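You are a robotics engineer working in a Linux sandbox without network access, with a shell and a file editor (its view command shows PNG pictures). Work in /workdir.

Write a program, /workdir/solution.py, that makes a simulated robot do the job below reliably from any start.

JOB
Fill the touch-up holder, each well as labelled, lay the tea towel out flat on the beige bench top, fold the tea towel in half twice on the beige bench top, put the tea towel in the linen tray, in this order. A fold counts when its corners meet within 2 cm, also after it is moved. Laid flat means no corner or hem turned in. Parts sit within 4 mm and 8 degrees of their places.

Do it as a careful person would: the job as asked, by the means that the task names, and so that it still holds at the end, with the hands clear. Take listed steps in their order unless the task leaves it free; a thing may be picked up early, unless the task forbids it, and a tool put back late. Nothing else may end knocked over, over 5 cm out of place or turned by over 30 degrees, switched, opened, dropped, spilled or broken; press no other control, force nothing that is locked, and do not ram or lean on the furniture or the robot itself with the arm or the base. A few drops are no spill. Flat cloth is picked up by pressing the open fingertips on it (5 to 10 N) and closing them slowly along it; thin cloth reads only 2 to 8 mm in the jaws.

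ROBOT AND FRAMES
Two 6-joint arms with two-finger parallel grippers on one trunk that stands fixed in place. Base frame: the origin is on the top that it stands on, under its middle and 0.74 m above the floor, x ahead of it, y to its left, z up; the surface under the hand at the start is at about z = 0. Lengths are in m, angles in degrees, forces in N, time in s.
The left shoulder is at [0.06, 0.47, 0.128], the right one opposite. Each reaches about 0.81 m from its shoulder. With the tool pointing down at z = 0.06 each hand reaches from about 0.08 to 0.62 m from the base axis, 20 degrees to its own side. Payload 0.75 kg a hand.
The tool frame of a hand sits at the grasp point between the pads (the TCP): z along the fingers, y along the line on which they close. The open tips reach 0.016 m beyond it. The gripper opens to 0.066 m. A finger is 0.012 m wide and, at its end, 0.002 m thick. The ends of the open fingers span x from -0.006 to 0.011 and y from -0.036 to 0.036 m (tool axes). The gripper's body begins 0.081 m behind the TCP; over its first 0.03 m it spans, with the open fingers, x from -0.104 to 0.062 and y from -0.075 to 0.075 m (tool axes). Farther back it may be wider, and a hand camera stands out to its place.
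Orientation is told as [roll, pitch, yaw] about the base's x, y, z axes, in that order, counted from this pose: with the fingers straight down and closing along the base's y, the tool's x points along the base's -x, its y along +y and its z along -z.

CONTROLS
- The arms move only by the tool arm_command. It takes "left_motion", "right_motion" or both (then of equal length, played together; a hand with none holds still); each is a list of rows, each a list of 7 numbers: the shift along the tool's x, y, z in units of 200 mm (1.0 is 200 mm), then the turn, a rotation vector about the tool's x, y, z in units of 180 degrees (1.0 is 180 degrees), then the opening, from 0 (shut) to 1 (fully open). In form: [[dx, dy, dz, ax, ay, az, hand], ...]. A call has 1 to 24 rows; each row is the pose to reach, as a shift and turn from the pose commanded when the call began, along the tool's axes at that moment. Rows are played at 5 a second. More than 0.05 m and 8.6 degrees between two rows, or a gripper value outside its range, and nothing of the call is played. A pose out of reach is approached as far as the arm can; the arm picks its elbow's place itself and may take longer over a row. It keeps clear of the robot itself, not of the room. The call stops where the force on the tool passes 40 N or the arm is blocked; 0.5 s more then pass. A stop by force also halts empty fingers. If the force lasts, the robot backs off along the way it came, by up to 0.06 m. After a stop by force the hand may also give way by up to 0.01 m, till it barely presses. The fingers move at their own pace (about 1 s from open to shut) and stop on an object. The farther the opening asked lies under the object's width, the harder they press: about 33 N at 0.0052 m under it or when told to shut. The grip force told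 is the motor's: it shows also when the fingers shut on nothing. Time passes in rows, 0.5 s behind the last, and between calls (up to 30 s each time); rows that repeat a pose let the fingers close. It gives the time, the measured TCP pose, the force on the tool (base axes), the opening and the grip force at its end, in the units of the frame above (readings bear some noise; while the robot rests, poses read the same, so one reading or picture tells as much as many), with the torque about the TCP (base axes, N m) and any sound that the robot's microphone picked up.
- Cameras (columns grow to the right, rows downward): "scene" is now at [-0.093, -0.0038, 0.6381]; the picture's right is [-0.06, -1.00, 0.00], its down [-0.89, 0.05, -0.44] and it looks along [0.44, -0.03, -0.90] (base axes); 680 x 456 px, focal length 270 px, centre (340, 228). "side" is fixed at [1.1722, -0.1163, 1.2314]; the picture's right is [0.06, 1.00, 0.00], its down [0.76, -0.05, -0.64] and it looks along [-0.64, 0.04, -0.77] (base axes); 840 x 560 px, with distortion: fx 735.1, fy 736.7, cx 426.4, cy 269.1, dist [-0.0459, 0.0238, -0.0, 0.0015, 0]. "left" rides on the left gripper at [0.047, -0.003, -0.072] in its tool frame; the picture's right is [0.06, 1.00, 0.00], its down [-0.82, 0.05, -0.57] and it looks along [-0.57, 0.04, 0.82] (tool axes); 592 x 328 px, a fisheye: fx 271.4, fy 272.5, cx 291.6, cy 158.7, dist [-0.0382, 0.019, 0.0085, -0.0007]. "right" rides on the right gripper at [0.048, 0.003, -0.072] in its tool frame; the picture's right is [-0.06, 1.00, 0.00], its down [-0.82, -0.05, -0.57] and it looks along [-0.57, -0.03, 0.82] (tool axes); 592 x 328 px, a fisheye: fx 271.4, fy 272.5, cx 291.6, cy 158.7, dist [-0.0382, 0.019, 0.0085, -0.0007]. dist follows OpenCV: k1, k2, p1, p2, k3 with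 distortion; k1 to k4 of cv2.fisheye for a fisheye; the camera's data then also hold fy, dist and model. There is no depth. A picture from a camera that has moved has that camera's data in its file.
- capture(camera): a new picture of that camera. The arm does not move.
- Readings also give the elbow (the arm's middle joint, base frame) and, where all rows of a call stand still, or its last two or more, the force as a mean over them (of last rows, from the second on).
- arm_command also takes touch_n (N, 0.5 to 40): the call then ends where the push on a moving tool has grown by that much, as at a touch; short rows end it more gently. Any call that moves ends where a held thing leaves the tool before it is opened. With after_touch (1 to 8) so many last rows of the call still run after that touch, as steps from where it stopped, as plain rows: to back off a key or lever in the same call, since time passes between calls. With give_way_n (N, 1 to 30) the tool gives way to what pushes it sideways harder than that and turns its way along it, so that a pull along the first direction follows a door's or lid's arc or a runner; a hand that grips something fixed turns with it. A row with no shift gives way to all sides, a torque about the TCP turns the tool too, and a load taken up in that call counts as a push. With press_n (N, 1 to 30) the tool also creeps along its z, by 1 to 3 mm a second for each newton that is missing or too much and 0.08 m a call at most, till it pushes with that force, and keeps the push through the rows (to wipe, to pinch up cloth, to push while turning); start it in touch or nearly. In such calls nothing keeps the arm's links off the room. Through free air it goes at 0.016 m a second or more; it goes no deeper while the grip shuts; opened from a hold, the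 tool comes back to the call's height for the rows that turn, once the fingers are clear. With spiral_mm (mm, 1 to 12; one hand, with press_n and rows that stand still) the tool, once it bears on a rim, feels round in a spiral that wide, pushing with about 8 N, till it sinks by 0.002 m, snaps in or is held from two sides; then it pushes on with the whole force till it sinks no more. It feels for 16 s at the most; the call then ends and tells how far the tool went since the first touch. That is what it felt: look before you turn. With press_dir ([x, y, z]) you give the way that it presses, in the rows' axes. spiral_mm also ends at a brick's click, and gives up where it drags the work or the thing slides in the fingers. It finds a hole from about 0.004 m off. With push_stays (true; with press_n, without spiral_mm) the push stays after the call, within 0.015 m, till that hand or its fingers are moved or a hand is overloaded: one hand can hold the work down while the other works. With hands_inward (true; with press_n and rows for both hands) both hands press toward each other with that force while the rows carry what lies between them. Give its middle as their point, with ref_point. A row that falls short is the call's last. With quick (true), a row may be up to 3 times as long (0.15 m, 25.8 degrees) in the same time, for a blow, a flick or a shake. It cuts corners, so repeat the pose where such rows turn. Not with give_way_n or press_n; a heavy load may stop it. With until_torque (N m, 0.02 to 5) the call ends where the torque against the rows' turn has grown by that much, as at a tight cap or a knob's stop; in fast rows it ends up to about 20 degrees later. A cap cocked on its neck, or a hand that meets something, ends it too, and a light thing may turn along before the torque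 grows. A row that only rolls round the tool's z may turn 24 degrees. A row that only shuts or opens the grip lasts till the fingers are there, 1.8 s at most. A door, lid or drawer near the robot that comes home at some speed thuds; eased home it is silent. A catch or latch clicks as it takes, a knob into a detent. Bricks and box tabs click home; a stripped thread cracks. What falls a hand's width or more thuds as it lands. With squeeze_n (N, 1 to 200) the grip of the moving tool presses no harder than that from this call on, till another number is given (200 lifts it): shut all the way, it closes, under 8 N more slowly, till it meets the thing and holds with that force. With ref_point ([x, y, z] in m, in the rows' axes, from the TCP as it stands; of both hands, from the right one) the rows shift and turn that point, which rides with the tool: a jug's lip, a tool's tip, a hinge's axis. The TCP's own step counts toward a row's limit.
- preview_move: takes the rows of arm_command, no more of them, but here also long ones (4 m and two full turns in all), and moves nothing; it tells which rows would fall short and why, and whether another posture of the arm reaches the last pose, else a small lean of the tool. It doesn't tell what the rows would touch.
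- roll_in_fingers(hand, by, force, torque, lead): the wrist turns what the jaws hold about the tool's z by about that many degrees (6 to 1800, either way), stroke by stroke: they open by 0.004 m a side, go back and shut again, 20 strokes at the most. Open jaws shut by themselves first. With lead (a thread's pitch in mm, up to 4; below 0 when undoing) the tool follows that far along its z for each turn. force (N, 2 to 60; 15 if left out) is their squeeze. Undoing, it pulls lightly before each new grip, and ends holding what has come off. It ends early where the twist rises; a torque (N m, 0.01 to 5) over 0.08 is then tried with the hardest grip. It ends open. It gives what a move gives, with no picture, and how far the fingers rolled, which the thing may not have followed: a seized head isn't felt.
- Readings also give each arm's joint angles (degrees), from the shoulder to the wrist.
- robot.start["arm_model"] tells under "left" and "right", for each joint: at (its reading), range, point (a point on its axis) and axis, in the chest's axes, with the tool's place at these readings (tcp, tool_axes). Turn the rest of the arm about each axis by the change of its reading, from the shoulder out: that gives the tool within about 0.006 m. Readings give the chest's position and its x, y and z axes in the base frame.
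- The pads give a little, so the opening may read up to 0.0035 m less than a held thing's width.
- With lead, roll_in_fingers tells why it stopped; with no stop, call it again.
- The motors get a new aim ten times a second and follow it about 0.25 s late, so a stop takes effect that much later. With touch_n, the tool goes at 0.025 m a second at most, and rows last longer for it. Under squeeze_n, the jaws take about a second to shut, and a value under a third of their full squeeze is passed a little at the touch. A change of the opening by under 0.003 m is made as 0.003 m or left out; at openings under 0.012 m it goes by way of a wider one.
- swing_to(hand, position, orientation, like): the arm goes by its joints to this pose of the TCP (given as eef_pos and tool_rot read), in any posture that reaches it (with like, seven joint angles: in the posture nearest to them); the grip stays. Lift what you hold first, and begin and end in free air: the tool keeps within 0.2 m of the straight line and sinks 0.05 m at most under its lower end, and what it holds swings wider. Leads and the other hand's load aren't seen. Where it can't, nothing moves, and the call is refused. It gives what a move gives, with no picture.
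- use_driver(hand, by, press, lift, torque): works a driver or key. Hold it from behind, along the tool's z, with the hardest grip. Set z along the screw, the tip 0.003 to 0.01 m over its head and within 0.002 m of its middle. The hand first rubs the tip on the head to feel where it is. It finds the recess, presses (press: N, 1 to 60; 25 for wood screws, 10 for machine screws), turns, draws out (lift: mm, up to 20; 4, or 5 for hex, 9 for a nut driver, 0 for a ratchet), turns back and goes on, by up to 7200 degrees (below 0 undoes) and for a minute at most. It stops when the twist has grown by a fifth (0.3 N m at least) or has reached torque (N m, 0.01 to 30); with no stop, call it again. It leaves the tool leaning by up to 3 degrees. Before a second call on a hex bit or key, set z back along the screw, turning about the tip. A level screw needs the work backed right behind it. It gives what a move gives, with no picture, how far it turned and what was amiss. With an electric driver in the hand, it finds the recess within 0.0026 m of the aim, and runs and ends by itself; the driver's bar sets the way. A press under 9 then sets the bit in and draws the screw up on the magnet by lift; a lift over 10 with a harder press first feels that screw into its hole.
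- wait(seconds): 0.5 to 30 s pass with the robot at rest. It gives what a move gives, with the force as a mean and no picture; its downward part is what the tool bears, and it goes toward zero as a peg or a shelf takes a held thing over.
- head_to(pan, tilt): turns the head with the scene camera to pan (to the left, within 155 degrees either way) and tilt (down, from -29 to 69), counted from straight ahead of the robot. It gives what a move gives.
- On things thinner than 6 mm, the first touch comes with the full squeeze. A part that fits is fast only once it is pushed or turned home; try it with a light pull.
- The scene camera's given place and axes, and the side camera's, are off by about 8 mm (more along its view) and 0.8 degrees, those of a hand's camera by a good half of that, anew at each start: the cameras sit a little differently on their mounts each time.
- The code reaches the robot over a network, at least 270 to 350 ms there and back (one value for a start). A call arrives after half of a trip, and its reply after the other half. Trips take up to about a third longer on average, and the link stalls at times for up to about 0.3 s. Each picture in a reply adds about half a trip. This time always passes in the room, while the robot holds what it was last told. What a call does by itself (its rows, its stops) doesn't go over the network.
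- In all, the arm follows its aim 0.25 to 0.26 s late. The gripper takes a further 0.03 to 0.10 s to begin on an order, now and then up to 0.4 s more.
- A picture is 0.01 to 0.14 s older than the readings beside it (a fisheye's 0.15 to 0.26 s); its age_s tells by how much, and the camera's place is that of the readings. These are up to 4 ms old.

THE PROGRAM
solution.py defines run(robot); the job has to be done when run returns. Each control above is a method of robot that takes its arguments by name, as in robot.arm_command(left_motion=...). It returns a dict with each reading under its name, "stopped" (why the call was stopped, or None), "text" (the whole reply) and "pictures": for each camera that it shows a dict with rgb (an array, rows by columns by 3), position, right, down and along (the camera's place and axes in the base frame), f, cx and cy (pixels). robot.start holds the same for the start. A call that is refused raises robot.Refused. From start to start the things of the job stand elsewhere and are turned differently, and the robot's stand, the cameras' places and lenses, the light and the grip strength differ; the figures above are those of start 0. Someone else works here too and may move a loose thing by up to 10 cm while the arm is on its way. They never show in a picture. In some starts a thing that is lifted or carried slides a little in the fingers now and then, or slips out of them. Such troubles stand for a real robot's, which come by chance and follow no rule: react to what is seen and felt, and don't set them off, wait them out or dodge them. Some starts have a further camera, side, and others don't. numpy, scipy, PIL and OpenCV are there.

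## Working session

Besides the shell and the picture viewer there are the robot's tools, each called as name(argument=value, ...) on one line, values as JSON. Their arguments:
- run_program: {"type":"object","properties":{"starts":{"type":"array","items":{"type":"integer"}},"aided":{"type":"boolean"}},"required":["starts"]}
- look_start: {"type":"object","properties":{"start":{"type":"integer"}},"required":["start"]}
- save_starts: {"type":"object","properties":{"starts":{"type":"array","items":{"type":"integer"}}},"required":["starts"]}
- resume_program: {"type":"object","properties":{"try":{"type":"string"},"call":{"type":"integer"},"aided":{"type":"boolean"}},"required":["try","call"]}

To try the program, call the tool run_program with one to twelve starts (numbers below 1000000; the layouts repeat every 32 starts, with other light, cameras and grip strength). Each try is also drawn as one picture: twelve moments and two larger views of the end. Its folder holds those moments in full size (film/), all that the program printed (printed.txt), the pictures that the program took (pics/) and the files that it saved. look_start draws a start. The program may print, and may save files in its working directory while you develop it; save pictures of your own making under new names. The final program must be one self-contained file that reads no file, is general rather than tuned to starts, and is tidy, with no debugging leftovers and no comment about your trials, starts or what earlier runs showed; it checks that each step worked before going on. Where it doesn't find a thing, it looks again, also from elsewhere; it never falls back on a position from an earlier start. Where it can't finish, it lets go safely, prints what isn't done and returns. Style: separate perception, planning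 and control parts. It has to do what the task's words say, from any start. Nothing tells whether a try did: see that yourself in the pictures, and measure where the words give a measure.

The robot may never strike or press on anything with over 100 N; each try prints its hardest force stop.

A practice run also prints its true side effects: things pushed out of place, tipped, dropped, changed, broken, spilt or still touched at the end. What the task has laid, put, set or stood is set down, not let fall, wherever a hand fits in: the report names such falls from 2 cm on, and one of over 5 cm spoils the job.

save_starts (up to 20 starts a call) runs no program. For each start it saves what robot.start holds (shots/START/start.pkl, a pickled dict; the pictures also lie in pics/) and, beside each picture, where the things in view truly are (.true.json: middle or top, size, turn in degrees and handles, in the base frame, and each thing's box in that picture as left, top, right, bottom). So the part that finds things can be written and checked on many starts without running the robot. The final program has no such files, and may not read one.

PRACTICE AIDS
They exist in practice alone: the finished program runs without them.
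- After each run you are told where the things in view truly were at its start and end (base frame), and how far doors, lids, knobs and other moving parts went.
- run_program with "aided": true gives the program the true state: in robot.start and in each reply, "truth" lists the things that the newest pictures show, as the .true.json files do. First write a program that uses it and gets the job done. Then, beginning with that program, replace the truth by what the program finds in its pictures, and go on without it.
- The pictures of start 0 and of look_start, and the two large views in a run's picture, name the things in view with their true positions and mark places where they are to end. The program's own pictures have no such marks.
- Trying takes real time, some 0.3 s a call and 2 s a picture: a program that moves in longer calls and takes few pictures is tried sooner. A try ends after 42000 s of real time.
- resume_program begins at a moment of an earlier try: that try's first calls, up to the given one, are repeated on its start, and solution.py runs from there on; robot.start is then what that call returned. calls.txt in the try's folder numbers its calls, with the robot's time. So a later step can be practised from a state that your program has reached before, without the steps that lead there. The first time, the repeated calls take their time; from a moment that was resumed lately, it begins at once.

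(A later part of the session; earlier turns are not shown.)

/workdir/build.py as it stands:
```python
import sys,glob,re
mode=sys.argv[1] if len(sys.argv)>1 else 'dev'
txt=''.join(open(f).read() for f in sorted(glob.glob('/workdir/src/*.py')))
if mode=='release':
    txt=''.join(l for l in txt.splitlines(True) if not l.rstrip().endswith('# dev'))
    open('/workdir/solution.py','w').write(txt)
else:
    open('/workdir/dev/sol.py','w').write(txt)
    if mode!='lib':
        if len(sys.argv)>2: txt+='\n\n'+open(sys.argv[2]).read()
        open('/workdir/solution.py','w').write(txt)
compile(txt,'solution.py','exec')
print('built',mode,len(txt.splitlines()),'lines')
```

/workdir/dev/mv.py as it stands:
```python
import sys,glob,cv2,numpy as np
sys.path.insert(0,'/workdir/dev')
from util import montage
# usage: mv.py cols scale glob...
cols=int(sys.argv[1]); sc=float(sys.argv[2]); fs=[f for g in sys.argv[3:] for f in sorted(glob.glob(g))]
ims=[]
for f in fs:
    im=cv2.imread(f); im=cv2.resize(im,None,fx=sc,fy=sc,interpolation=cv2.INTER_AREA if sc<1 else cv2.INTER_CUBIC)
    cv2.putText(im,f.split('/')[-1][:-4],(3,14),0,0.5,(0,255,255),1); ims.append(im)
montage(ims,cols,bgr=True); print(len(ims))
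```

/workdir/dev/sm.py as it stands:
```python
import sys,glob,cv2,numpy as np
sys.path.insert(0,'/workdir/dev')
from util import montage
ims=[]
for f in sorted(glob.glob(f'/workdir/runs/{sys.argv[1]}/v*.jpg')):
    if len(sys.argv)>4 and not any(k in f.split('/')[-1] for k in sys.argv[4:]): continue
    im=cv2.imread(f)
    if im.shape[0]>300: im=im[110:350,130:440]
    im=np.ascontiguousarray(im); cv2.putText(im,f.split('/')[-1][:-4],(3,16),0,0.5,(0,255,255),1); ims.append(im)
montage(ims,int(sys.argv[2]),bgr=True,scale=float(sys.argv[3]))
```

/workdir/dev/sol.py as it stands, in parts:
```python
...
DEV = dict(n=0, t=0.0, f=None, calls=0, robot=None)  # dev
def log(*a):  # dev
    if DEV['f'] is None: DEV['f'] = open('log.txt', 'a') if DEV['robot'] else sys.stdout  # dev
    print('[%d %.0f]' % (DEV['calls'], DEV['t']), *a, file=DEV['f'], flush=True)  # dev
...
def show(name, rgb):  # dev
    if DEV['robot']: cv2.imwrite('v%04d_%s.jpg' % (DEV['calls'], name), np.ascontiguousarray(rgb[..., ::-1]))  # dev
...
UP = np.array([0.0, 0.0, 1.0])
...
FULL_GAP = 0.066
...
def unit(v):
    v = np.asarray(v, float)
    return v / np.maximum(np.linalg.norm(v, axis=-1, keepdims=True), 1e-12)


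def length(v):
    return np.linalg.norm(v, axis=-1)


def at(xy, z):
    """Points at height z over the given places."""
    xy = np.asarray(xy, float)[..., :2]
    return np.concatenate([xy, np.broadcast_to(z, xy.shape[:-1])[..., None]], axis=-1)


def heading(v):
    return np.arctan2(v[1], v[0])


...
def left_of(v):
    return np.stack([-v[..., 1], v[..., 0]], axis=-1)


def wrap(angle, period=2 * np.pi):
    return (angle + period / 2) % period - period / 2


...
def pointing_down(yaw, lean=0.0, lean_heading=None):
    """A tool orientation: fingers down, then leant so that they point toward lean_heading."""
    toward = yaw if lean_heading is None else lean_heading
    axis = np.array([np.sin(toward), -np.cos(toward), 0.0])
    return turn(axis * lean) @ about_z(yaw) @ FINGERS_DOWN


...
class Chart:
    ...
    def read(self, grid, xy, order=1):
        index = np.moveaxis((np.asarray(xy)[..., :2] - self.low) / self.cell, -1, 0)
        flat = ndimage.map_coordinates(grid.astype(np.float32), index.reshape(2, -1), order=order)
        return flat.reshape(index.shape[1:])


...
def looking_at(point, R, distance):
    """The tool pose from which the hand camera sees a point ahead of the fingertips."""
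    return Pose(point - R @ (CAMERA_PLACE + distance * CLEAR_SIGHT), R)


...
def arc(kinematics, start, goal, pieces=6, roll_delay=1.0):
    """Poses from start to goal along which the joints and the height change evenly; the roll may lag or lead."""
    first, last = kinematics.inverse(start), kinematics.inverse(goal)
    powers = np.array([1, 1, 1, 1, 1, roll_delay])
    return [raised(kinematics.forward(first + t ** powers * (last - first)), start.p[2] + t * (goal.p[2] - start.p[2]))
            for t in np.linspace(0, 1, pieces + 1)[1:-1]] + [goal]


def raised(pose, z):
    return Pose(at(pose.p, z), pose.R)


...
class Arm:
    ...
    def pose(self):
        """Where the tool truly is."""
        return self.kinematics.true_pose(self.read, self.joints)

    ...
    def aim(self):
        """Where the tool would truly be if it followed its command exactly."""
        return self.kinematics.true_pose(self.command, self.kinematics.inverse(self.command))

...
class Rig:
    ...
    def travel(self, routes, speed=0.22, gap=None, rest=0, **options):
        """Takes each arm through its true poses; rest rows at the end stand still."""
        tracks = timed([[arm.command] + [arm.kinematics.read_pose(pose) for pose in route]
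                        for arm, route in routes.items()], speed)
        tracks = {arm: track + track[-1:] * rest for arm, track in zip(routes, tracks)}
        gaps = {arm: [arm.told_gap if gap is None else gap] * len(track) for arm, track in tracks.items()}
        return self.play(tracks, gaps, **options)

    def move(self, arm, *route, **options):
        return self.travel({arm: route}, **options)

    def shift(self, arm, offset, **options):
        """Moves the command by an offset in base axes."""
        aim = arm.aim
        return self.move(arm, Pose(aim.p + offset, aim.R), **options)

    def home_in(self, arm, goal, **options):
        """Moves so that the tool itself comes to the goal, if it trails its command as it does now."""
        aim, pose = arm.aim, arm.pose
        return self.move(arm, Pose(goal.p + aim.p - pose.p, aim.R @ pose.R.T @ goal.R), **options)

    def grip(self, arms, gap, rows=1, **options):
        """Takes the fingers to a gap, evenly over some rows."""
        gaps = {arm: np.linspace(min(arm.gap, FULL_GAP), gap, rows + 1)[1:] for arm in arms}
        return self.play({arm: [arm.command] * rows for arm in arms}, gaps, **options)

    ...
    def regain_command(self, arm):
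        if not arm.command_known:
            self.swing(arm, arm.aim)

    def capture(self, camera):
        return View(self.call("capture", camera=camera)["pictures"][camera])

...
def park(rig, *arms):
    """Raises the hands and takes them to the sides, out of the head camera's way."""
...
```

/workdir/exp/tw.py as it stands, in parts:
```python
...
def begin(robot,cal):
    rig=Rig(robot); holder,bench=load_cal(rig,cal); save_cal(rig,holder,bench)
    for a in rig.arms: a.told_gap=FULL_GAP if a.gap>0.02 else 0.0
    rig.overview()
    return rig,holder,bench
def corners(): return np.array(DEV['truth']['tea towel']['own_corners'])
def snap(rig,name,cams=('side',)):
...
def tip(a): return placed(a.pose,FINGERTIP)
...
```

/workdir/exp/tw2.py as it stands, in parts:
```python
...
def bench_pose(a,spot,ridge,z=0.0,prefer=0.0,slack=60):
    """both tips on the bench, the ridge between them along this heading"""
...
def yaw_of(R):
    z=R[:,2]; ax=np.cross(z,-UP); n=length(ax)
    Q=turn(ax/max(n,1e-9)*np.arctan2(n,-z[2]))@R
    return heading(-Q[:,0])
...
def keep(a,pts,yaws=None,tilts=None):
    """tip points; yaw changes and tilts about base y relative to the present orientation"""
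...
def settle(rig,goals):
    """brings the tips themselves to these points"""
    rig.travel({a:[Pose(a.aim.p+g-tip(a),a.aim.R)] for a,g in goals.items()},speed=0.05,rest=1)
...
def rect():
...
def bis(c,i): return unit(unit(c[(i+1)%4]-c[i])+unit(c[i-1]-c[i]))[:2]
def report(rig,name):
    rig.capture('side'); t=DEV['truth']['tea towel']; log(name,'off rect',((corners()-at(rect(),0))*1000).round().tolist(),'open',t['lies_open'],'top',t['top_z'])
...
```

View /workdir/tmp/a.png

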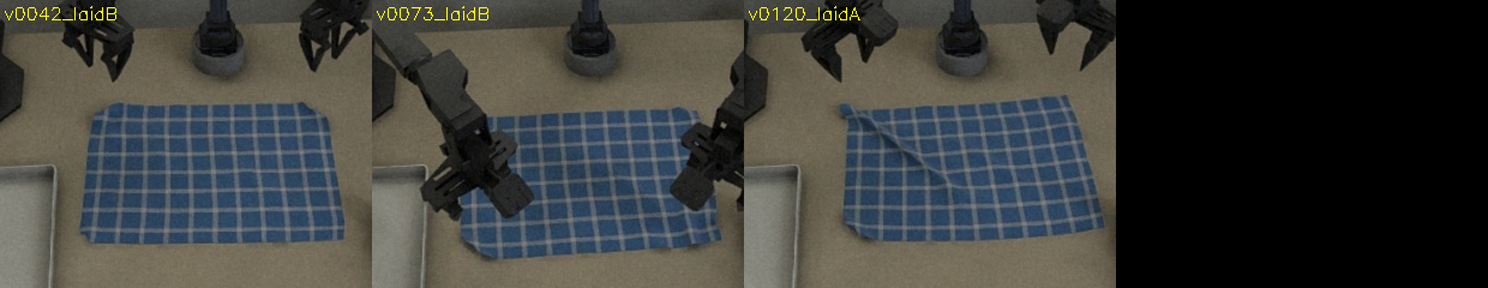

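```bash
cd /workdir && cat >> exp/tw2.py <<'E'
def hshow(rig,a,name):
    show(name,rig.capture(a.side).rgb[20:260,172:412]); c=corners(); i=length(c-tip(a)).argmin()
    log('     ',name,'gap',a.gap,'tipz %.1f'%(tip(a)[2]*1000),'corner',i,'y,x,z',(((c[i]-tip(a))@a.pose.R)[[1,0,2]]*[1000,1000,-1000]).round())
def slow_pinch(rig,a,centre,u,gap,name,steps=4,press=6):
    ridge=heading(u)+np.pi/2; g=bench_pose(a,centre,ridge,0.0,slack=0); s=raised(a.aim,max(a.aim.p[2],0.125))
    rig.travel({a:[s]+arc(a.kinematics,s,raised(g,0.125))+[raised(g,g.p[2]+0.035)]},gap=gap); rig.regain_command(a)
    rig.home_in(a,raised(g,g.p[2]+0.014),speed=0.05)
    rig.home_in(a,raised(g,g.p[2]-0.012),touch_n=5); hshow(rig,a,name)
    for k in range(steps):
        rig.grip([a],gap*(steps-1-k)/steps,rows=3,press_n=press,press_dir=(-UP@a.command.R).tolist()); hshow(rig,a,name)
    p=tip(a); rig.shift(a,0.045*UP,speed=0.1,rest=2); rig.regain_command(a); hshow(rig,a,name+'up'); return p
def slow_release(rig,a,p,z,name):
    settle(rig,{a:at(p,z)})
    for g in (0.012,0.03): rig.grip([a],g,rows=2); hshow(rig,a,name+'open')
    rig.grip([a],0.06); rig.shift(a,0.02*UP,speed=0.1,rest=1); hshow(rig,a,name+'free')
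E
cat > exp/e16.py <<'E'
exec(open('/workdir/exp/tw2.py').read())
def run(robot):
    rig,holder,bench=begin(robot,'/workdir/runs/016_start0/cal.pkl'); L,R=rig.arms
    rig.capture('side'); c=rect()
    d=bis(c,0); p=slow_pinch(rig,R,c[0]+0.02*d,d,0.046,'B0'); slow_release(rig,R,p,0.025,'B0')
    d=bis(c,3); p=slow_pinch(rig,L,c[3]+0.045*d,d,0.066,'D3'); slow_release(rig,L,p,0.025,'D3')
    u=unit(c[3]-c[2]); p=slow_pinch(rig,L,c[2]+0.045*u+0.012*unit(c[1]-c[2]),u,0.066,'C2'); slow_release(rig,L,p,0.025,'C2')
    d=bis(c,1); p=slow_pinch(rig,R,c[1]+0.085*d,d,0.066,'I1'); 
    g=looking_at(tip(R)-at(d,0)*0.03,pointing_down(np.radians(-80),np.radians(50)),0.2); rig.move(L,raised(L.aim,0.17),*arc(L.kinematics,raised(L.aim,0.17),g),rest=1); show('obs',rig.capture('left').rgb[20:260,172:412])
    slow_release(rig,R,p,0.025,'I1')
E
python3 build.py dev exp/e16.py
```

```text
built dev 1673 lines
```

resume_program(try="runs/026_start0", call=356, aided=true)

```text
start 0: the program ran to its end; ended at 787 s after 98 calls; force stops 0; side effects: none; picture: runs/029_start0/film.png
truly, at the start (base frame, m): cleaner bottle middle [0.035, 0.133, 0.053], turned -175.0 degrees; swab tube middle [0.122, 0.154, 0.043], turned -133.0 degrees; cavity paint pot middle [0.221, 0.215, 0.03], turned 92.0 degrees; primer pot middle [0.304, 0.379, 0.03], turned -76.0 degrees; thinner bottle middle [0.389, 0.181, 0.04], turned 47.0 degrees; polish jar middle [0.181, 0.385, 0.028], turned 116.0 degrees; grease pot middle [0.268, 0.461, 0.028], turned -78.0 degrees; brush tube middle [0.024, 0.278, 0.043], turned 170.0 degrees; sanding paste pot middle [0.326, 0.313, 0.028], turned -26.0 degrees; tea towel middle [0.434, -0.061, 0.021], its own corners [[0.446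, -0.108, 0.002], [0.314, -0.132, 0.01], [0.495, 0.01, 0.03], [0.559, -0.116, 0.001]], 22% lying open; beige bench top top [0.26, -0.02, 0.0], turned 90.0 degrees; tray top [0.41, -0.415, 0.004], turned 90.0 degrees; touch-up holder middle [0.475, 0.32, 0.016], turned 90.0 degrees; linen tray middle [0.41, -0.415, 0.015], turned 90.0 degrees
truly, at the end (base frame, m): cleaner bottle middle [0.403, 0.261, 0.059], turned -161.0 degrees; swab tube middle [0.402, 0.322, 0.049], turned -78.0 degrees; cavity paint pot middle [0.402, 0.383, 0.036], turned 136.0 degrees; primer pot middle [0.464, 0.262, 0.036], turned -83.0 degrees; thinner bottle middle [0.463, 0.321, 0.046], turned 38.0 degrees; polish jar middle [0.465, 0.382, 0.034], turned 139.0 degrees; grease pot middle [0.525, 0.261, 0.034], turned -100.0 degrees; brush tube middle [0.526, 0.321, 0.049], turned -106.0 degrees; sanding paste pot middle [0.526, 0.382, 0.034], turned -5.0 degrees; tea towel middle [0.285, -0.04, 0.002], its own corners [[0.131, -0.247, 0.001], [0.398, -0.213, 0.001], [0.443, 0.164, 0.001], [0.157, 0.184, 0.003]], 97% lying open; beige bench top top [0.26, -0.02, 0.0], turned 90.0 degrees; tray top [0.41, -0.415, 0.004], turned 90.0 degrees; linen tray middle [0.41, -0.415, 0.015], turned 90.0 degrees; touch-up holder middle [0.469, 0.322, 0.016], turned 90.0 degrees
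```

```bash
cd /workdir; r=$(ls runs | tail -1); echo $r; cat runs/$r/log.txt | grep -v 'force on the tool changed\|pinch plan\| laid' | cut -c1-120;  python3 dev/mv.py 9 0.72 "runs/$r/v*.jpg"
```

```text
029_start0
[7 656]       B0 gap 0.046 tipz 1.1 corner 0 y,x,z [15.  0.  0.]
[9 660]       B0 gap 0.0347 tipz 1.2 corner 0 y,x,z [13.  0. -0.]
[11 662]       B0 gap 0.0217 tipz 1.3 corner 0 y,x,z [ 7.  0. -0.]
[13 664]       B0 gap 0.0149 tipz 1.3 corner 0 y,x,z [ 0. -0. -0.]
[15 671]       B0 gap 0.0027 tipz 1.4 corner 0 y,x,z [-3.  0. -0.]
[18 675]       B0up gap 0.0025 tipz 38.5 corner 0 y,x,z [-3. -0.  1.]
[21 678]       B0open gap 0.0117 tipz 31.1 corner 0 y,x,z [ 2.  0. -0.]
[23 681]       B0open gap 0.0297 tipz 31.4 corner 0 y,x,z [11. -1.  2.]
[26 684]       B0free gap 0.0597 tipz 42.8 corner 0 y,x,z [ 40.  -4. -43.]
[31 694]       D3 gap 0.066 tipz -1.4 corner 3 y,x,z [-42. -23.   4.]
[33 697]       D3 gap 0.0484 tipz -1.2 corner 3 y,x,z [-45. -25.   3.]
[35 700]       D3 gap 0.0334 tipz -1.6 corner 3 y,x,z [-38. -23.   3.]
[37 704]       D3 gap 0.0166 tipz -1.1 corner 3 y,x,z [-30. -15.   3.]
[39 707]       D3 gap 0.0024 tipz -0.8 corner 3 y,x,z [-18. -16.   2.]
[42 710]       D3up gap 0.0024 tipz 32.1 corner 3 y,x,z [-17. -18.  -5.]
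[45 714]       D3open gap 0.0117 tipz 33.1 corner 3 y,x,z [-22. -11. -18.]
[47 716]       D3open gap 0.0297 tipz 32.8 corner 3 y,x,z [-73. -22. -29.]
[50 720]       D3free gap 0.0597 tipz 41.8 corner 3 y,x,z [-69. -23. -40.]
[54 726]       C2 gap 0.0658 tipz 0.2 corner 2 y,x,z [ 2. 13.  1.]
[56 728]       C2 gap 0.0493 tipz 0.3 corner 2 y,x,z [10. 13.  1.]
[58 731]       C2 gap 0.0331 tipz 0.1 corner 2 y,x,z [17. 13.  1.]
[60 734]       C2 gap 0.0169 tipz 0.2 corner 2 y,x,z [ 8. 13.  1.]
[62 736]       C2 gap 0.0022 tipz 0.1 corner 2 y,x,z [ 1. 13.  1.]
[65 740]       C2up gap 0.0022 tipz 22.8 corner 2 y,x,z [ 2. 14.  1.]
[68 743]       C2open gap 0.0115 tipz 33.3 corner 2 y,x,z [ 38.  12. -32.]
[70 745]       C2open gap 0.0295 tipz 35.0 corner 2 y,x,z [ 37.  13. -34.]
[73 749]       C2free gap 0.0595 tipz 43.7 corner 2 y,x,z [ 39.  10. -42.]
[77 756]       I1 gap 0.0657 tipz 3.2 corner 1 y,x,z [-60.  10.  -2.]
[79 760]       I1 gap 0.0496 tipz 3.1 corner 1 y,x,z [-50.  11.  -2.]
[81 763]       I1 gap 0.0331 tipz 3.0 corner 1 y,x,z [-38.  13.   4.]
[83 767]       I1 gap 0.0168 tipz 2.8 corner 1 y,x,z [-30.  11.   6.]
[85 770]       I1 gap 0.0024 tipz 2.9 corner 1 y,x,z [-20.  13.   6.]
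[88 774]       I1up gap 0.0024 tipz 28.3 corner 1 y,x,z [-22.  12.   7.]
[93 780]       I1open gap 0.0123 tipz 33.2 corner 1 y,x,z [-37.  -8. -32.]
[95 782]       I1open gap 0.0303 tipz 34.4 corner 1 y,x,z [-37.  -7. -34.]
[98 786]       I1free gap 0.0603 tipz 42.4 corner 1 y,x,z [-37.  -9. -41.]
37
```

View /workdir/tmp/a.png

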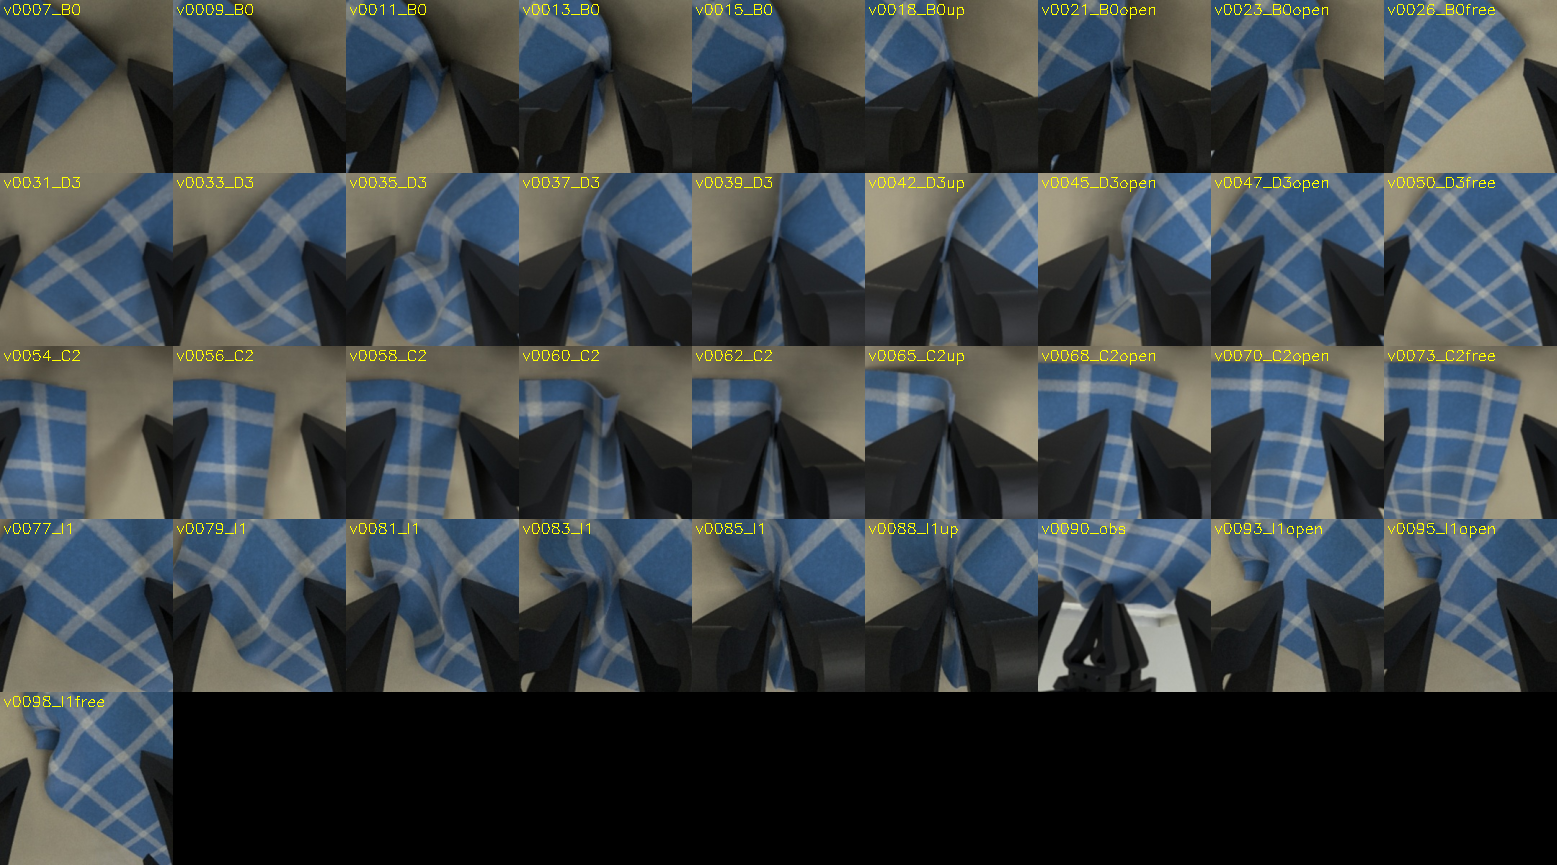

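```bash
cd /workdir && cat >> exp/tw2.py <<'E'
def soft_pinch(rig,a,centre,u,gap,shut,press=6,high=0.125,step=0.005):
    ridge=heading(u)+np.pi/2; g=bench_pose(a,centre,ridge,0.0,slack=0); a.flip=0.0 if abs(wrap(yaw_of(g.R)-ridge))<np.pi/2 else np.pi
    s=raised(a.aim,max(a.aim.p[2],high))
    rig.travel({a:[s]+arc(a.kinematics,s,raised(g,high))+[raised(g,g.p[2]+0.035)]},gap=gap); rig.regain_command(a)
    rig.home_in(a,raised(g,g.p[2]+0.014),speed=0.05)
    rig.home_in(a,raised(g,g.p[2]-0.012),touch_n=5)
    for _ in range(4):
        n=max(1,int((a.gap-shut)/step))
        if not rig.grip([a],shut,rows=n,press_n=press,press_dir=(-UP@a.command.R).tolist()): break
    p=tip(a); f=DEV['reply'][a.side+'_grip_force']; g1=a.gap
    rig.shift(a,0.04*UP,speed=0.1,rest=2); rig.regain_command(a)
    log('   soft',a.side,'asked',shut,'gap',g1,a.gap,'force',f,DEV['reply'][a.side+'_grip_force'],'at',((p-at(centre,0))*1000).round()); return p
E
cat > exp/e17.py <<'E'
exec(open('/workdir/exp/tw2.py').read())
def run(robot):
    rig,holder,bench=begin(robot,'/workdir/runs/016_start0/cal.pkl'); L,R=rig.arms
    rig.capture('side'); c=rect()
    spots={a:((c[i]+c[j])/2+0.022*unit(c[k]-c[i]),unit(c[j]-c[i])) for a,i,j,k in ((L,3,2,0),(R,0,1,3))}
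    for shut in (0.0035,0.0025,0.0015):
        P={a:soft_pinch(rig,a,*spots[a],0.06,shut,high=0.07 if shut<0.003 else 0.125) for a in rig.arms}; snap(rig,'held%.0f'%(shut*1e4))
        rig.travel({a:[raised(a.aim,0.045)] for a in rig.arms},speed=0.1)
        rig.grip([L,R],0.06,rows=6); rig.travel({a:[raised(a.aim,0.08)] for a in rig.arms},speed=0.1); report(rig,'released')
    c=rect(); spots={a:((c[i]+c[j])/2+0.022*unit(c[k]-c[i]),unit(c[j]-c[i])) for a,i,j,k in ((L,3,2,0),(R,0,1,3))}
    P={a:soft_pinch(rig,a,*spots[a],0.06,0.001,high=0.07) for a in rig.arms}
    rig.travel({a:keep(a,[P[a]+0.09*UP,P[a]+0.18*UP]) for a in P},speed=0.1,rest=4); snap(rig,'hang1')
    rig.travel({a:keep(a,[P[a]+[x,0,z] for x,z in ((0.06,0.16),(0.04,0.125),(-0.02,0.075),(-0.08,0.025),(-0.095,0.012))]) for a in P},speed=0.08,rest=1); snap(rig,'down1')
    rig.grip([L,R],0.03,rows=4); rig.travel({a:[raised(a.aim,0.16)] for a in rig.arms},speed=0.1); park(rig,L,R); snap(rig,'fold1')
    c=corners()[:,:2]; along=unit(c[3]+c[2]-c[0]-c[1]); centre=c.mean(0)+0.068*left_of(along); a=R
    p=soft_pinch(rig,a,centre,along,FULL_GAP,0.003,press=8); u=-at(along,0)
    rig.move(a,*keep(a,[p+0.1*UP,p+0.25*UP]),speed=0.1,rest=4); snap(rig,'hang2')
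    rig.move(a,*keep(a,[p+x*u+z*UP for x,z in ((-0.08,0.23),(-0.06,0.195),(0.03,0.11),(0.12,0.03),(0.14,0.015))]),speed=0.08,rest=1); snap(rig,'down2')
    rig.grip([a],0.035,rows=4); rig.move(a,raised(a.aim,0.16),speed=0.1); park(rig,a); snap(rig,'fold2')
E
python3 build.py dev exp/e17.py
```

```text
built dev 1682 lines
```

resume_program(try="runs/026_start0", call=356, aided=true)

```text
start 0: the program ran to its end; ended at 859 s after 93 calls; force stops 0; side effects: none; picture: runs/030_start0/film.png
truly, at the start (base frame, m): cleaner bottle middle [0.035, 0.133, 0.053], turned -175.0 degrees; swab tube middle [0.122, 0.154, 0.043], turned -133.0 degrees; cavity paint pot middle [0.221, 0.215, 0.03], turned 92.0 degrees; primer pot middle [0.304, 0.379, 0.03], turned -76.0 degrees; thinner bottle middle [0.389, 0.181, 0.04], turned 47.0 degrees; polish jar middle [0.181, 0.385, 0.028], turned 116.0 degrees; grease pot middle [0.268, 0.461, 0.028], turned -78.0 degrees; brush tube middle [0.024, 0.278, 0.043], turned 170.0 degrees; sanding paste pot middle [0.326, 0.313, 0.028], turned -26.0 degrees; tea towel middle [0.434, -0.061, 0.021], its own corners [[0.446, -0.108, 0.002], [0.314, -0.132, 0.01], [0.495, 0.01, 0.03], [0.559, -0.116, 0.001]], 22% lying open; beige bench top top [0.26, -0.02, 0.0], turned 90.0 degrees; tray top [0.41, -0.415, 0.004], turned 90.0 degrees; touch-up holder middle [0.475, 0.32, 0.016], turned 90.0 degrees; linen tray middle [0.41, -0.415, 0.015], turned 90.0 degrees
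truly, at the end (base frame, m): cleaner bottle middle [0.403, 0.261, 0.059], turned -161.0 degrees; swab tube middle [0.402, 0.322, 0.049], turned -78.0 degrees; cavity paint pot middle [0.402, 0.383, 0.036], turned 136.0 degrees; primer pot middle [0.464, 0.262, 0.036], turned -83.0 degrees; thinner bottle middle [0.463, 0.321, 0.046], turned 38.0 degrees; polish jar middle [0.465, 0.382, 0.034], turned 139.0 degrees; grease pot middle [0.525, 0.261, 0.034], turned -100.0 degrees; brush tube middle [0.526, 0.321, 0.049], turned -106.0 degrees; sanding paste pot middle [0.526, 0.382, 0.034], turned -5.0 degrees; tea towel middle [0.225, -0.095, 0.02], its own corners [[0.249, -0.097, 0.012], [0.233, -0.097, 0.001], [0.272, 0.058, 0.001], [0.159, -0.065, 0.035]], 28% lying open; beige bench top top [0.26, -0.02, 0.0], turned 90.0 degrees; tray top [0.41, -0.415, 0.004], turned 90.0 degrees; linen tray middle [0.41, -0.415, 0.015], turned 90.0 degrees; touch-up holder middle [0.469, 0.322, 0.016], turned 90.0 degrees; steel parts dish middle [0.12, 0.81, 0.191], turned 90.0 degrees
```

```bash
cd /workdir; r=$(ls runs | tail -1); echo $r; cat runs/$r/log.txt | grep -v 'force on the tool changed\|pinch plan\| held[0-9]' | cut -c1-160;  python3 dev/sm.py $r 5 1.0
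```

```text
030_start0
[9 665]    soft left asked 0.0035 gap 0.0032 0.0032 force 0.0 0.1 at [ 3. -4. -0.]
[14 678]    stopped: stopped in row 10 (right hand): the held thing left the tool; the commanded pose is now the measured one
[17 682]    soft right asked 0.0035 gap 0.0029 0.0029 force 6.2 5.8 at [1. 3. 3.]
[22 688] released off rect [[50.0, -9.0, 1.0], [-4.0, 8.0, 1.0], [-24.0, 1.0, 1.0], [28.0, -9.0, 2.0]] open 0.85 top 0.033
[28 702]    soft left asked 0.0025 gap 0.0022 0.0022 force 32.6 32.9 at [ 3. -2. -0.]
[32 712]    stopped: stopped in row 11 (right hand): the held thing left the tool; the commanded pose is now the measured one
[35 716]    soft right asked 0.0025 gap 0.0022 0.0022 force 33.2 33.1 at [2. 3. 3.]
[40 723] released off rect [[20.0, -9.0, 1.0], [-30.0, 18.0, 1.0], [-95.0, 9.0, 1.0], [10.0, -9.0, 2.0]] open 0.78 top 0.037
[46 737]    soft left asked 0.0015 gap 0.004 0.004 force 17.3 16.6 at [ 0. -2.  1.]
[52 760]    soft right asked 0.0015 gap 0.0027 0.0027 force 7.8 7.9 at [1. 1. 2.]
[57 771] released off rect [[22.0, -12.0, 1.0], [-34.0, 27.0, 1.0], [-128.0, 18.0, 1.0], [12.0, -15.0, 2.0]] open 0.69 top 0.037
[63 785]    soft left asked 0.001 gap 0.0 0.0 force 26.1 25.8 at [ 9. -6.  0.]
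[69 804]    soft right asked 0.001 gap 0.0027 0.0025 force 7.5 7.3 at [1. 4. 3.]
[71 807] hang1 [[0.273, -0.276, 0.097], [0.287, -0.212, 0.083], [0.386, 0.108, 0.001], [0.194, 0.113, 0.003]] open 0.42 top 0.213 sides [0.067 0.345 0.192 0.408
[73 812] down1 [[0.254, -0.271, 0.002], [0.271, -0.23, 0.008], [0.385, 0.097, 0.001], [0.195, 0.096, 0.003]] open 0.44 top 0.062 sides [0.045 0.346 0.19  0.372]
[77 822] fold1 [[0.256, -0.271, 0.004], [0.271, -0.23, 0.004], [0.385, 0.097, 0.001], [0.195, 0.096, 0.003]] open 0.46 top 0.06 sides [0.044 0.346 0.19  0.372] 
[81 836]    stopped: stopped in row 12 (right hand): the held thing left the tool; the commanded pose is now the measured one
[84 840]    soft right asked 0.003 gap 0.0033 0.0033 force 0.9 1.2 at [1. 7. 2.]
[86 844] hang2 [[0.24, -0.093, 0.001], [0.245, -0.087, 0.024], [0.265, 0.062, 0.001], [0.185, -0.055, 0.098]] open 0.2 top 0.257 sides [0.024 0.152 0.172 0.118]
[89 851] down2 [[0.248, -0.097, 0.012], [0.233, -0.097, 0.001], [0.271, 0.058, 0.001], [0.159, -0.073, 0.035]] open 0.28 top 0.059 sides [0.019 0.16  0.176 0.09
[93 858] fold2 [[0.249, -0.097, 0.012], [0.233, -0.097, 0.001], [0.272, 0.058, 0.001], [0.159, -0.065, 0.035]] open 0.28 top 0.059 sides [0.019 0.16  0.17  0.09
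```

```bash
cd /workdir && python3 - <<'E'
import cv2,glob,numpy as np
fs=sorted(glob.glob('runs/029_start0/pics/*right.png'))[-9:]
ims=[cv2.resize(cv2.imread(f)[10:170,150:330],None,fx=2.1,fy=2.1,interpolation=cv2.INTER_CUBIC) for f in [fs[0],fs[2],fs[6],fs[8]]]
l=cv2.imread(sorted(glob.glob('runs/029_start0/pics/*left.png'))[-1])[10:170,190:370]
cv2.imwrite('tmp/a.png',np.hstack(ims))
E
```

```text
(no output)
```

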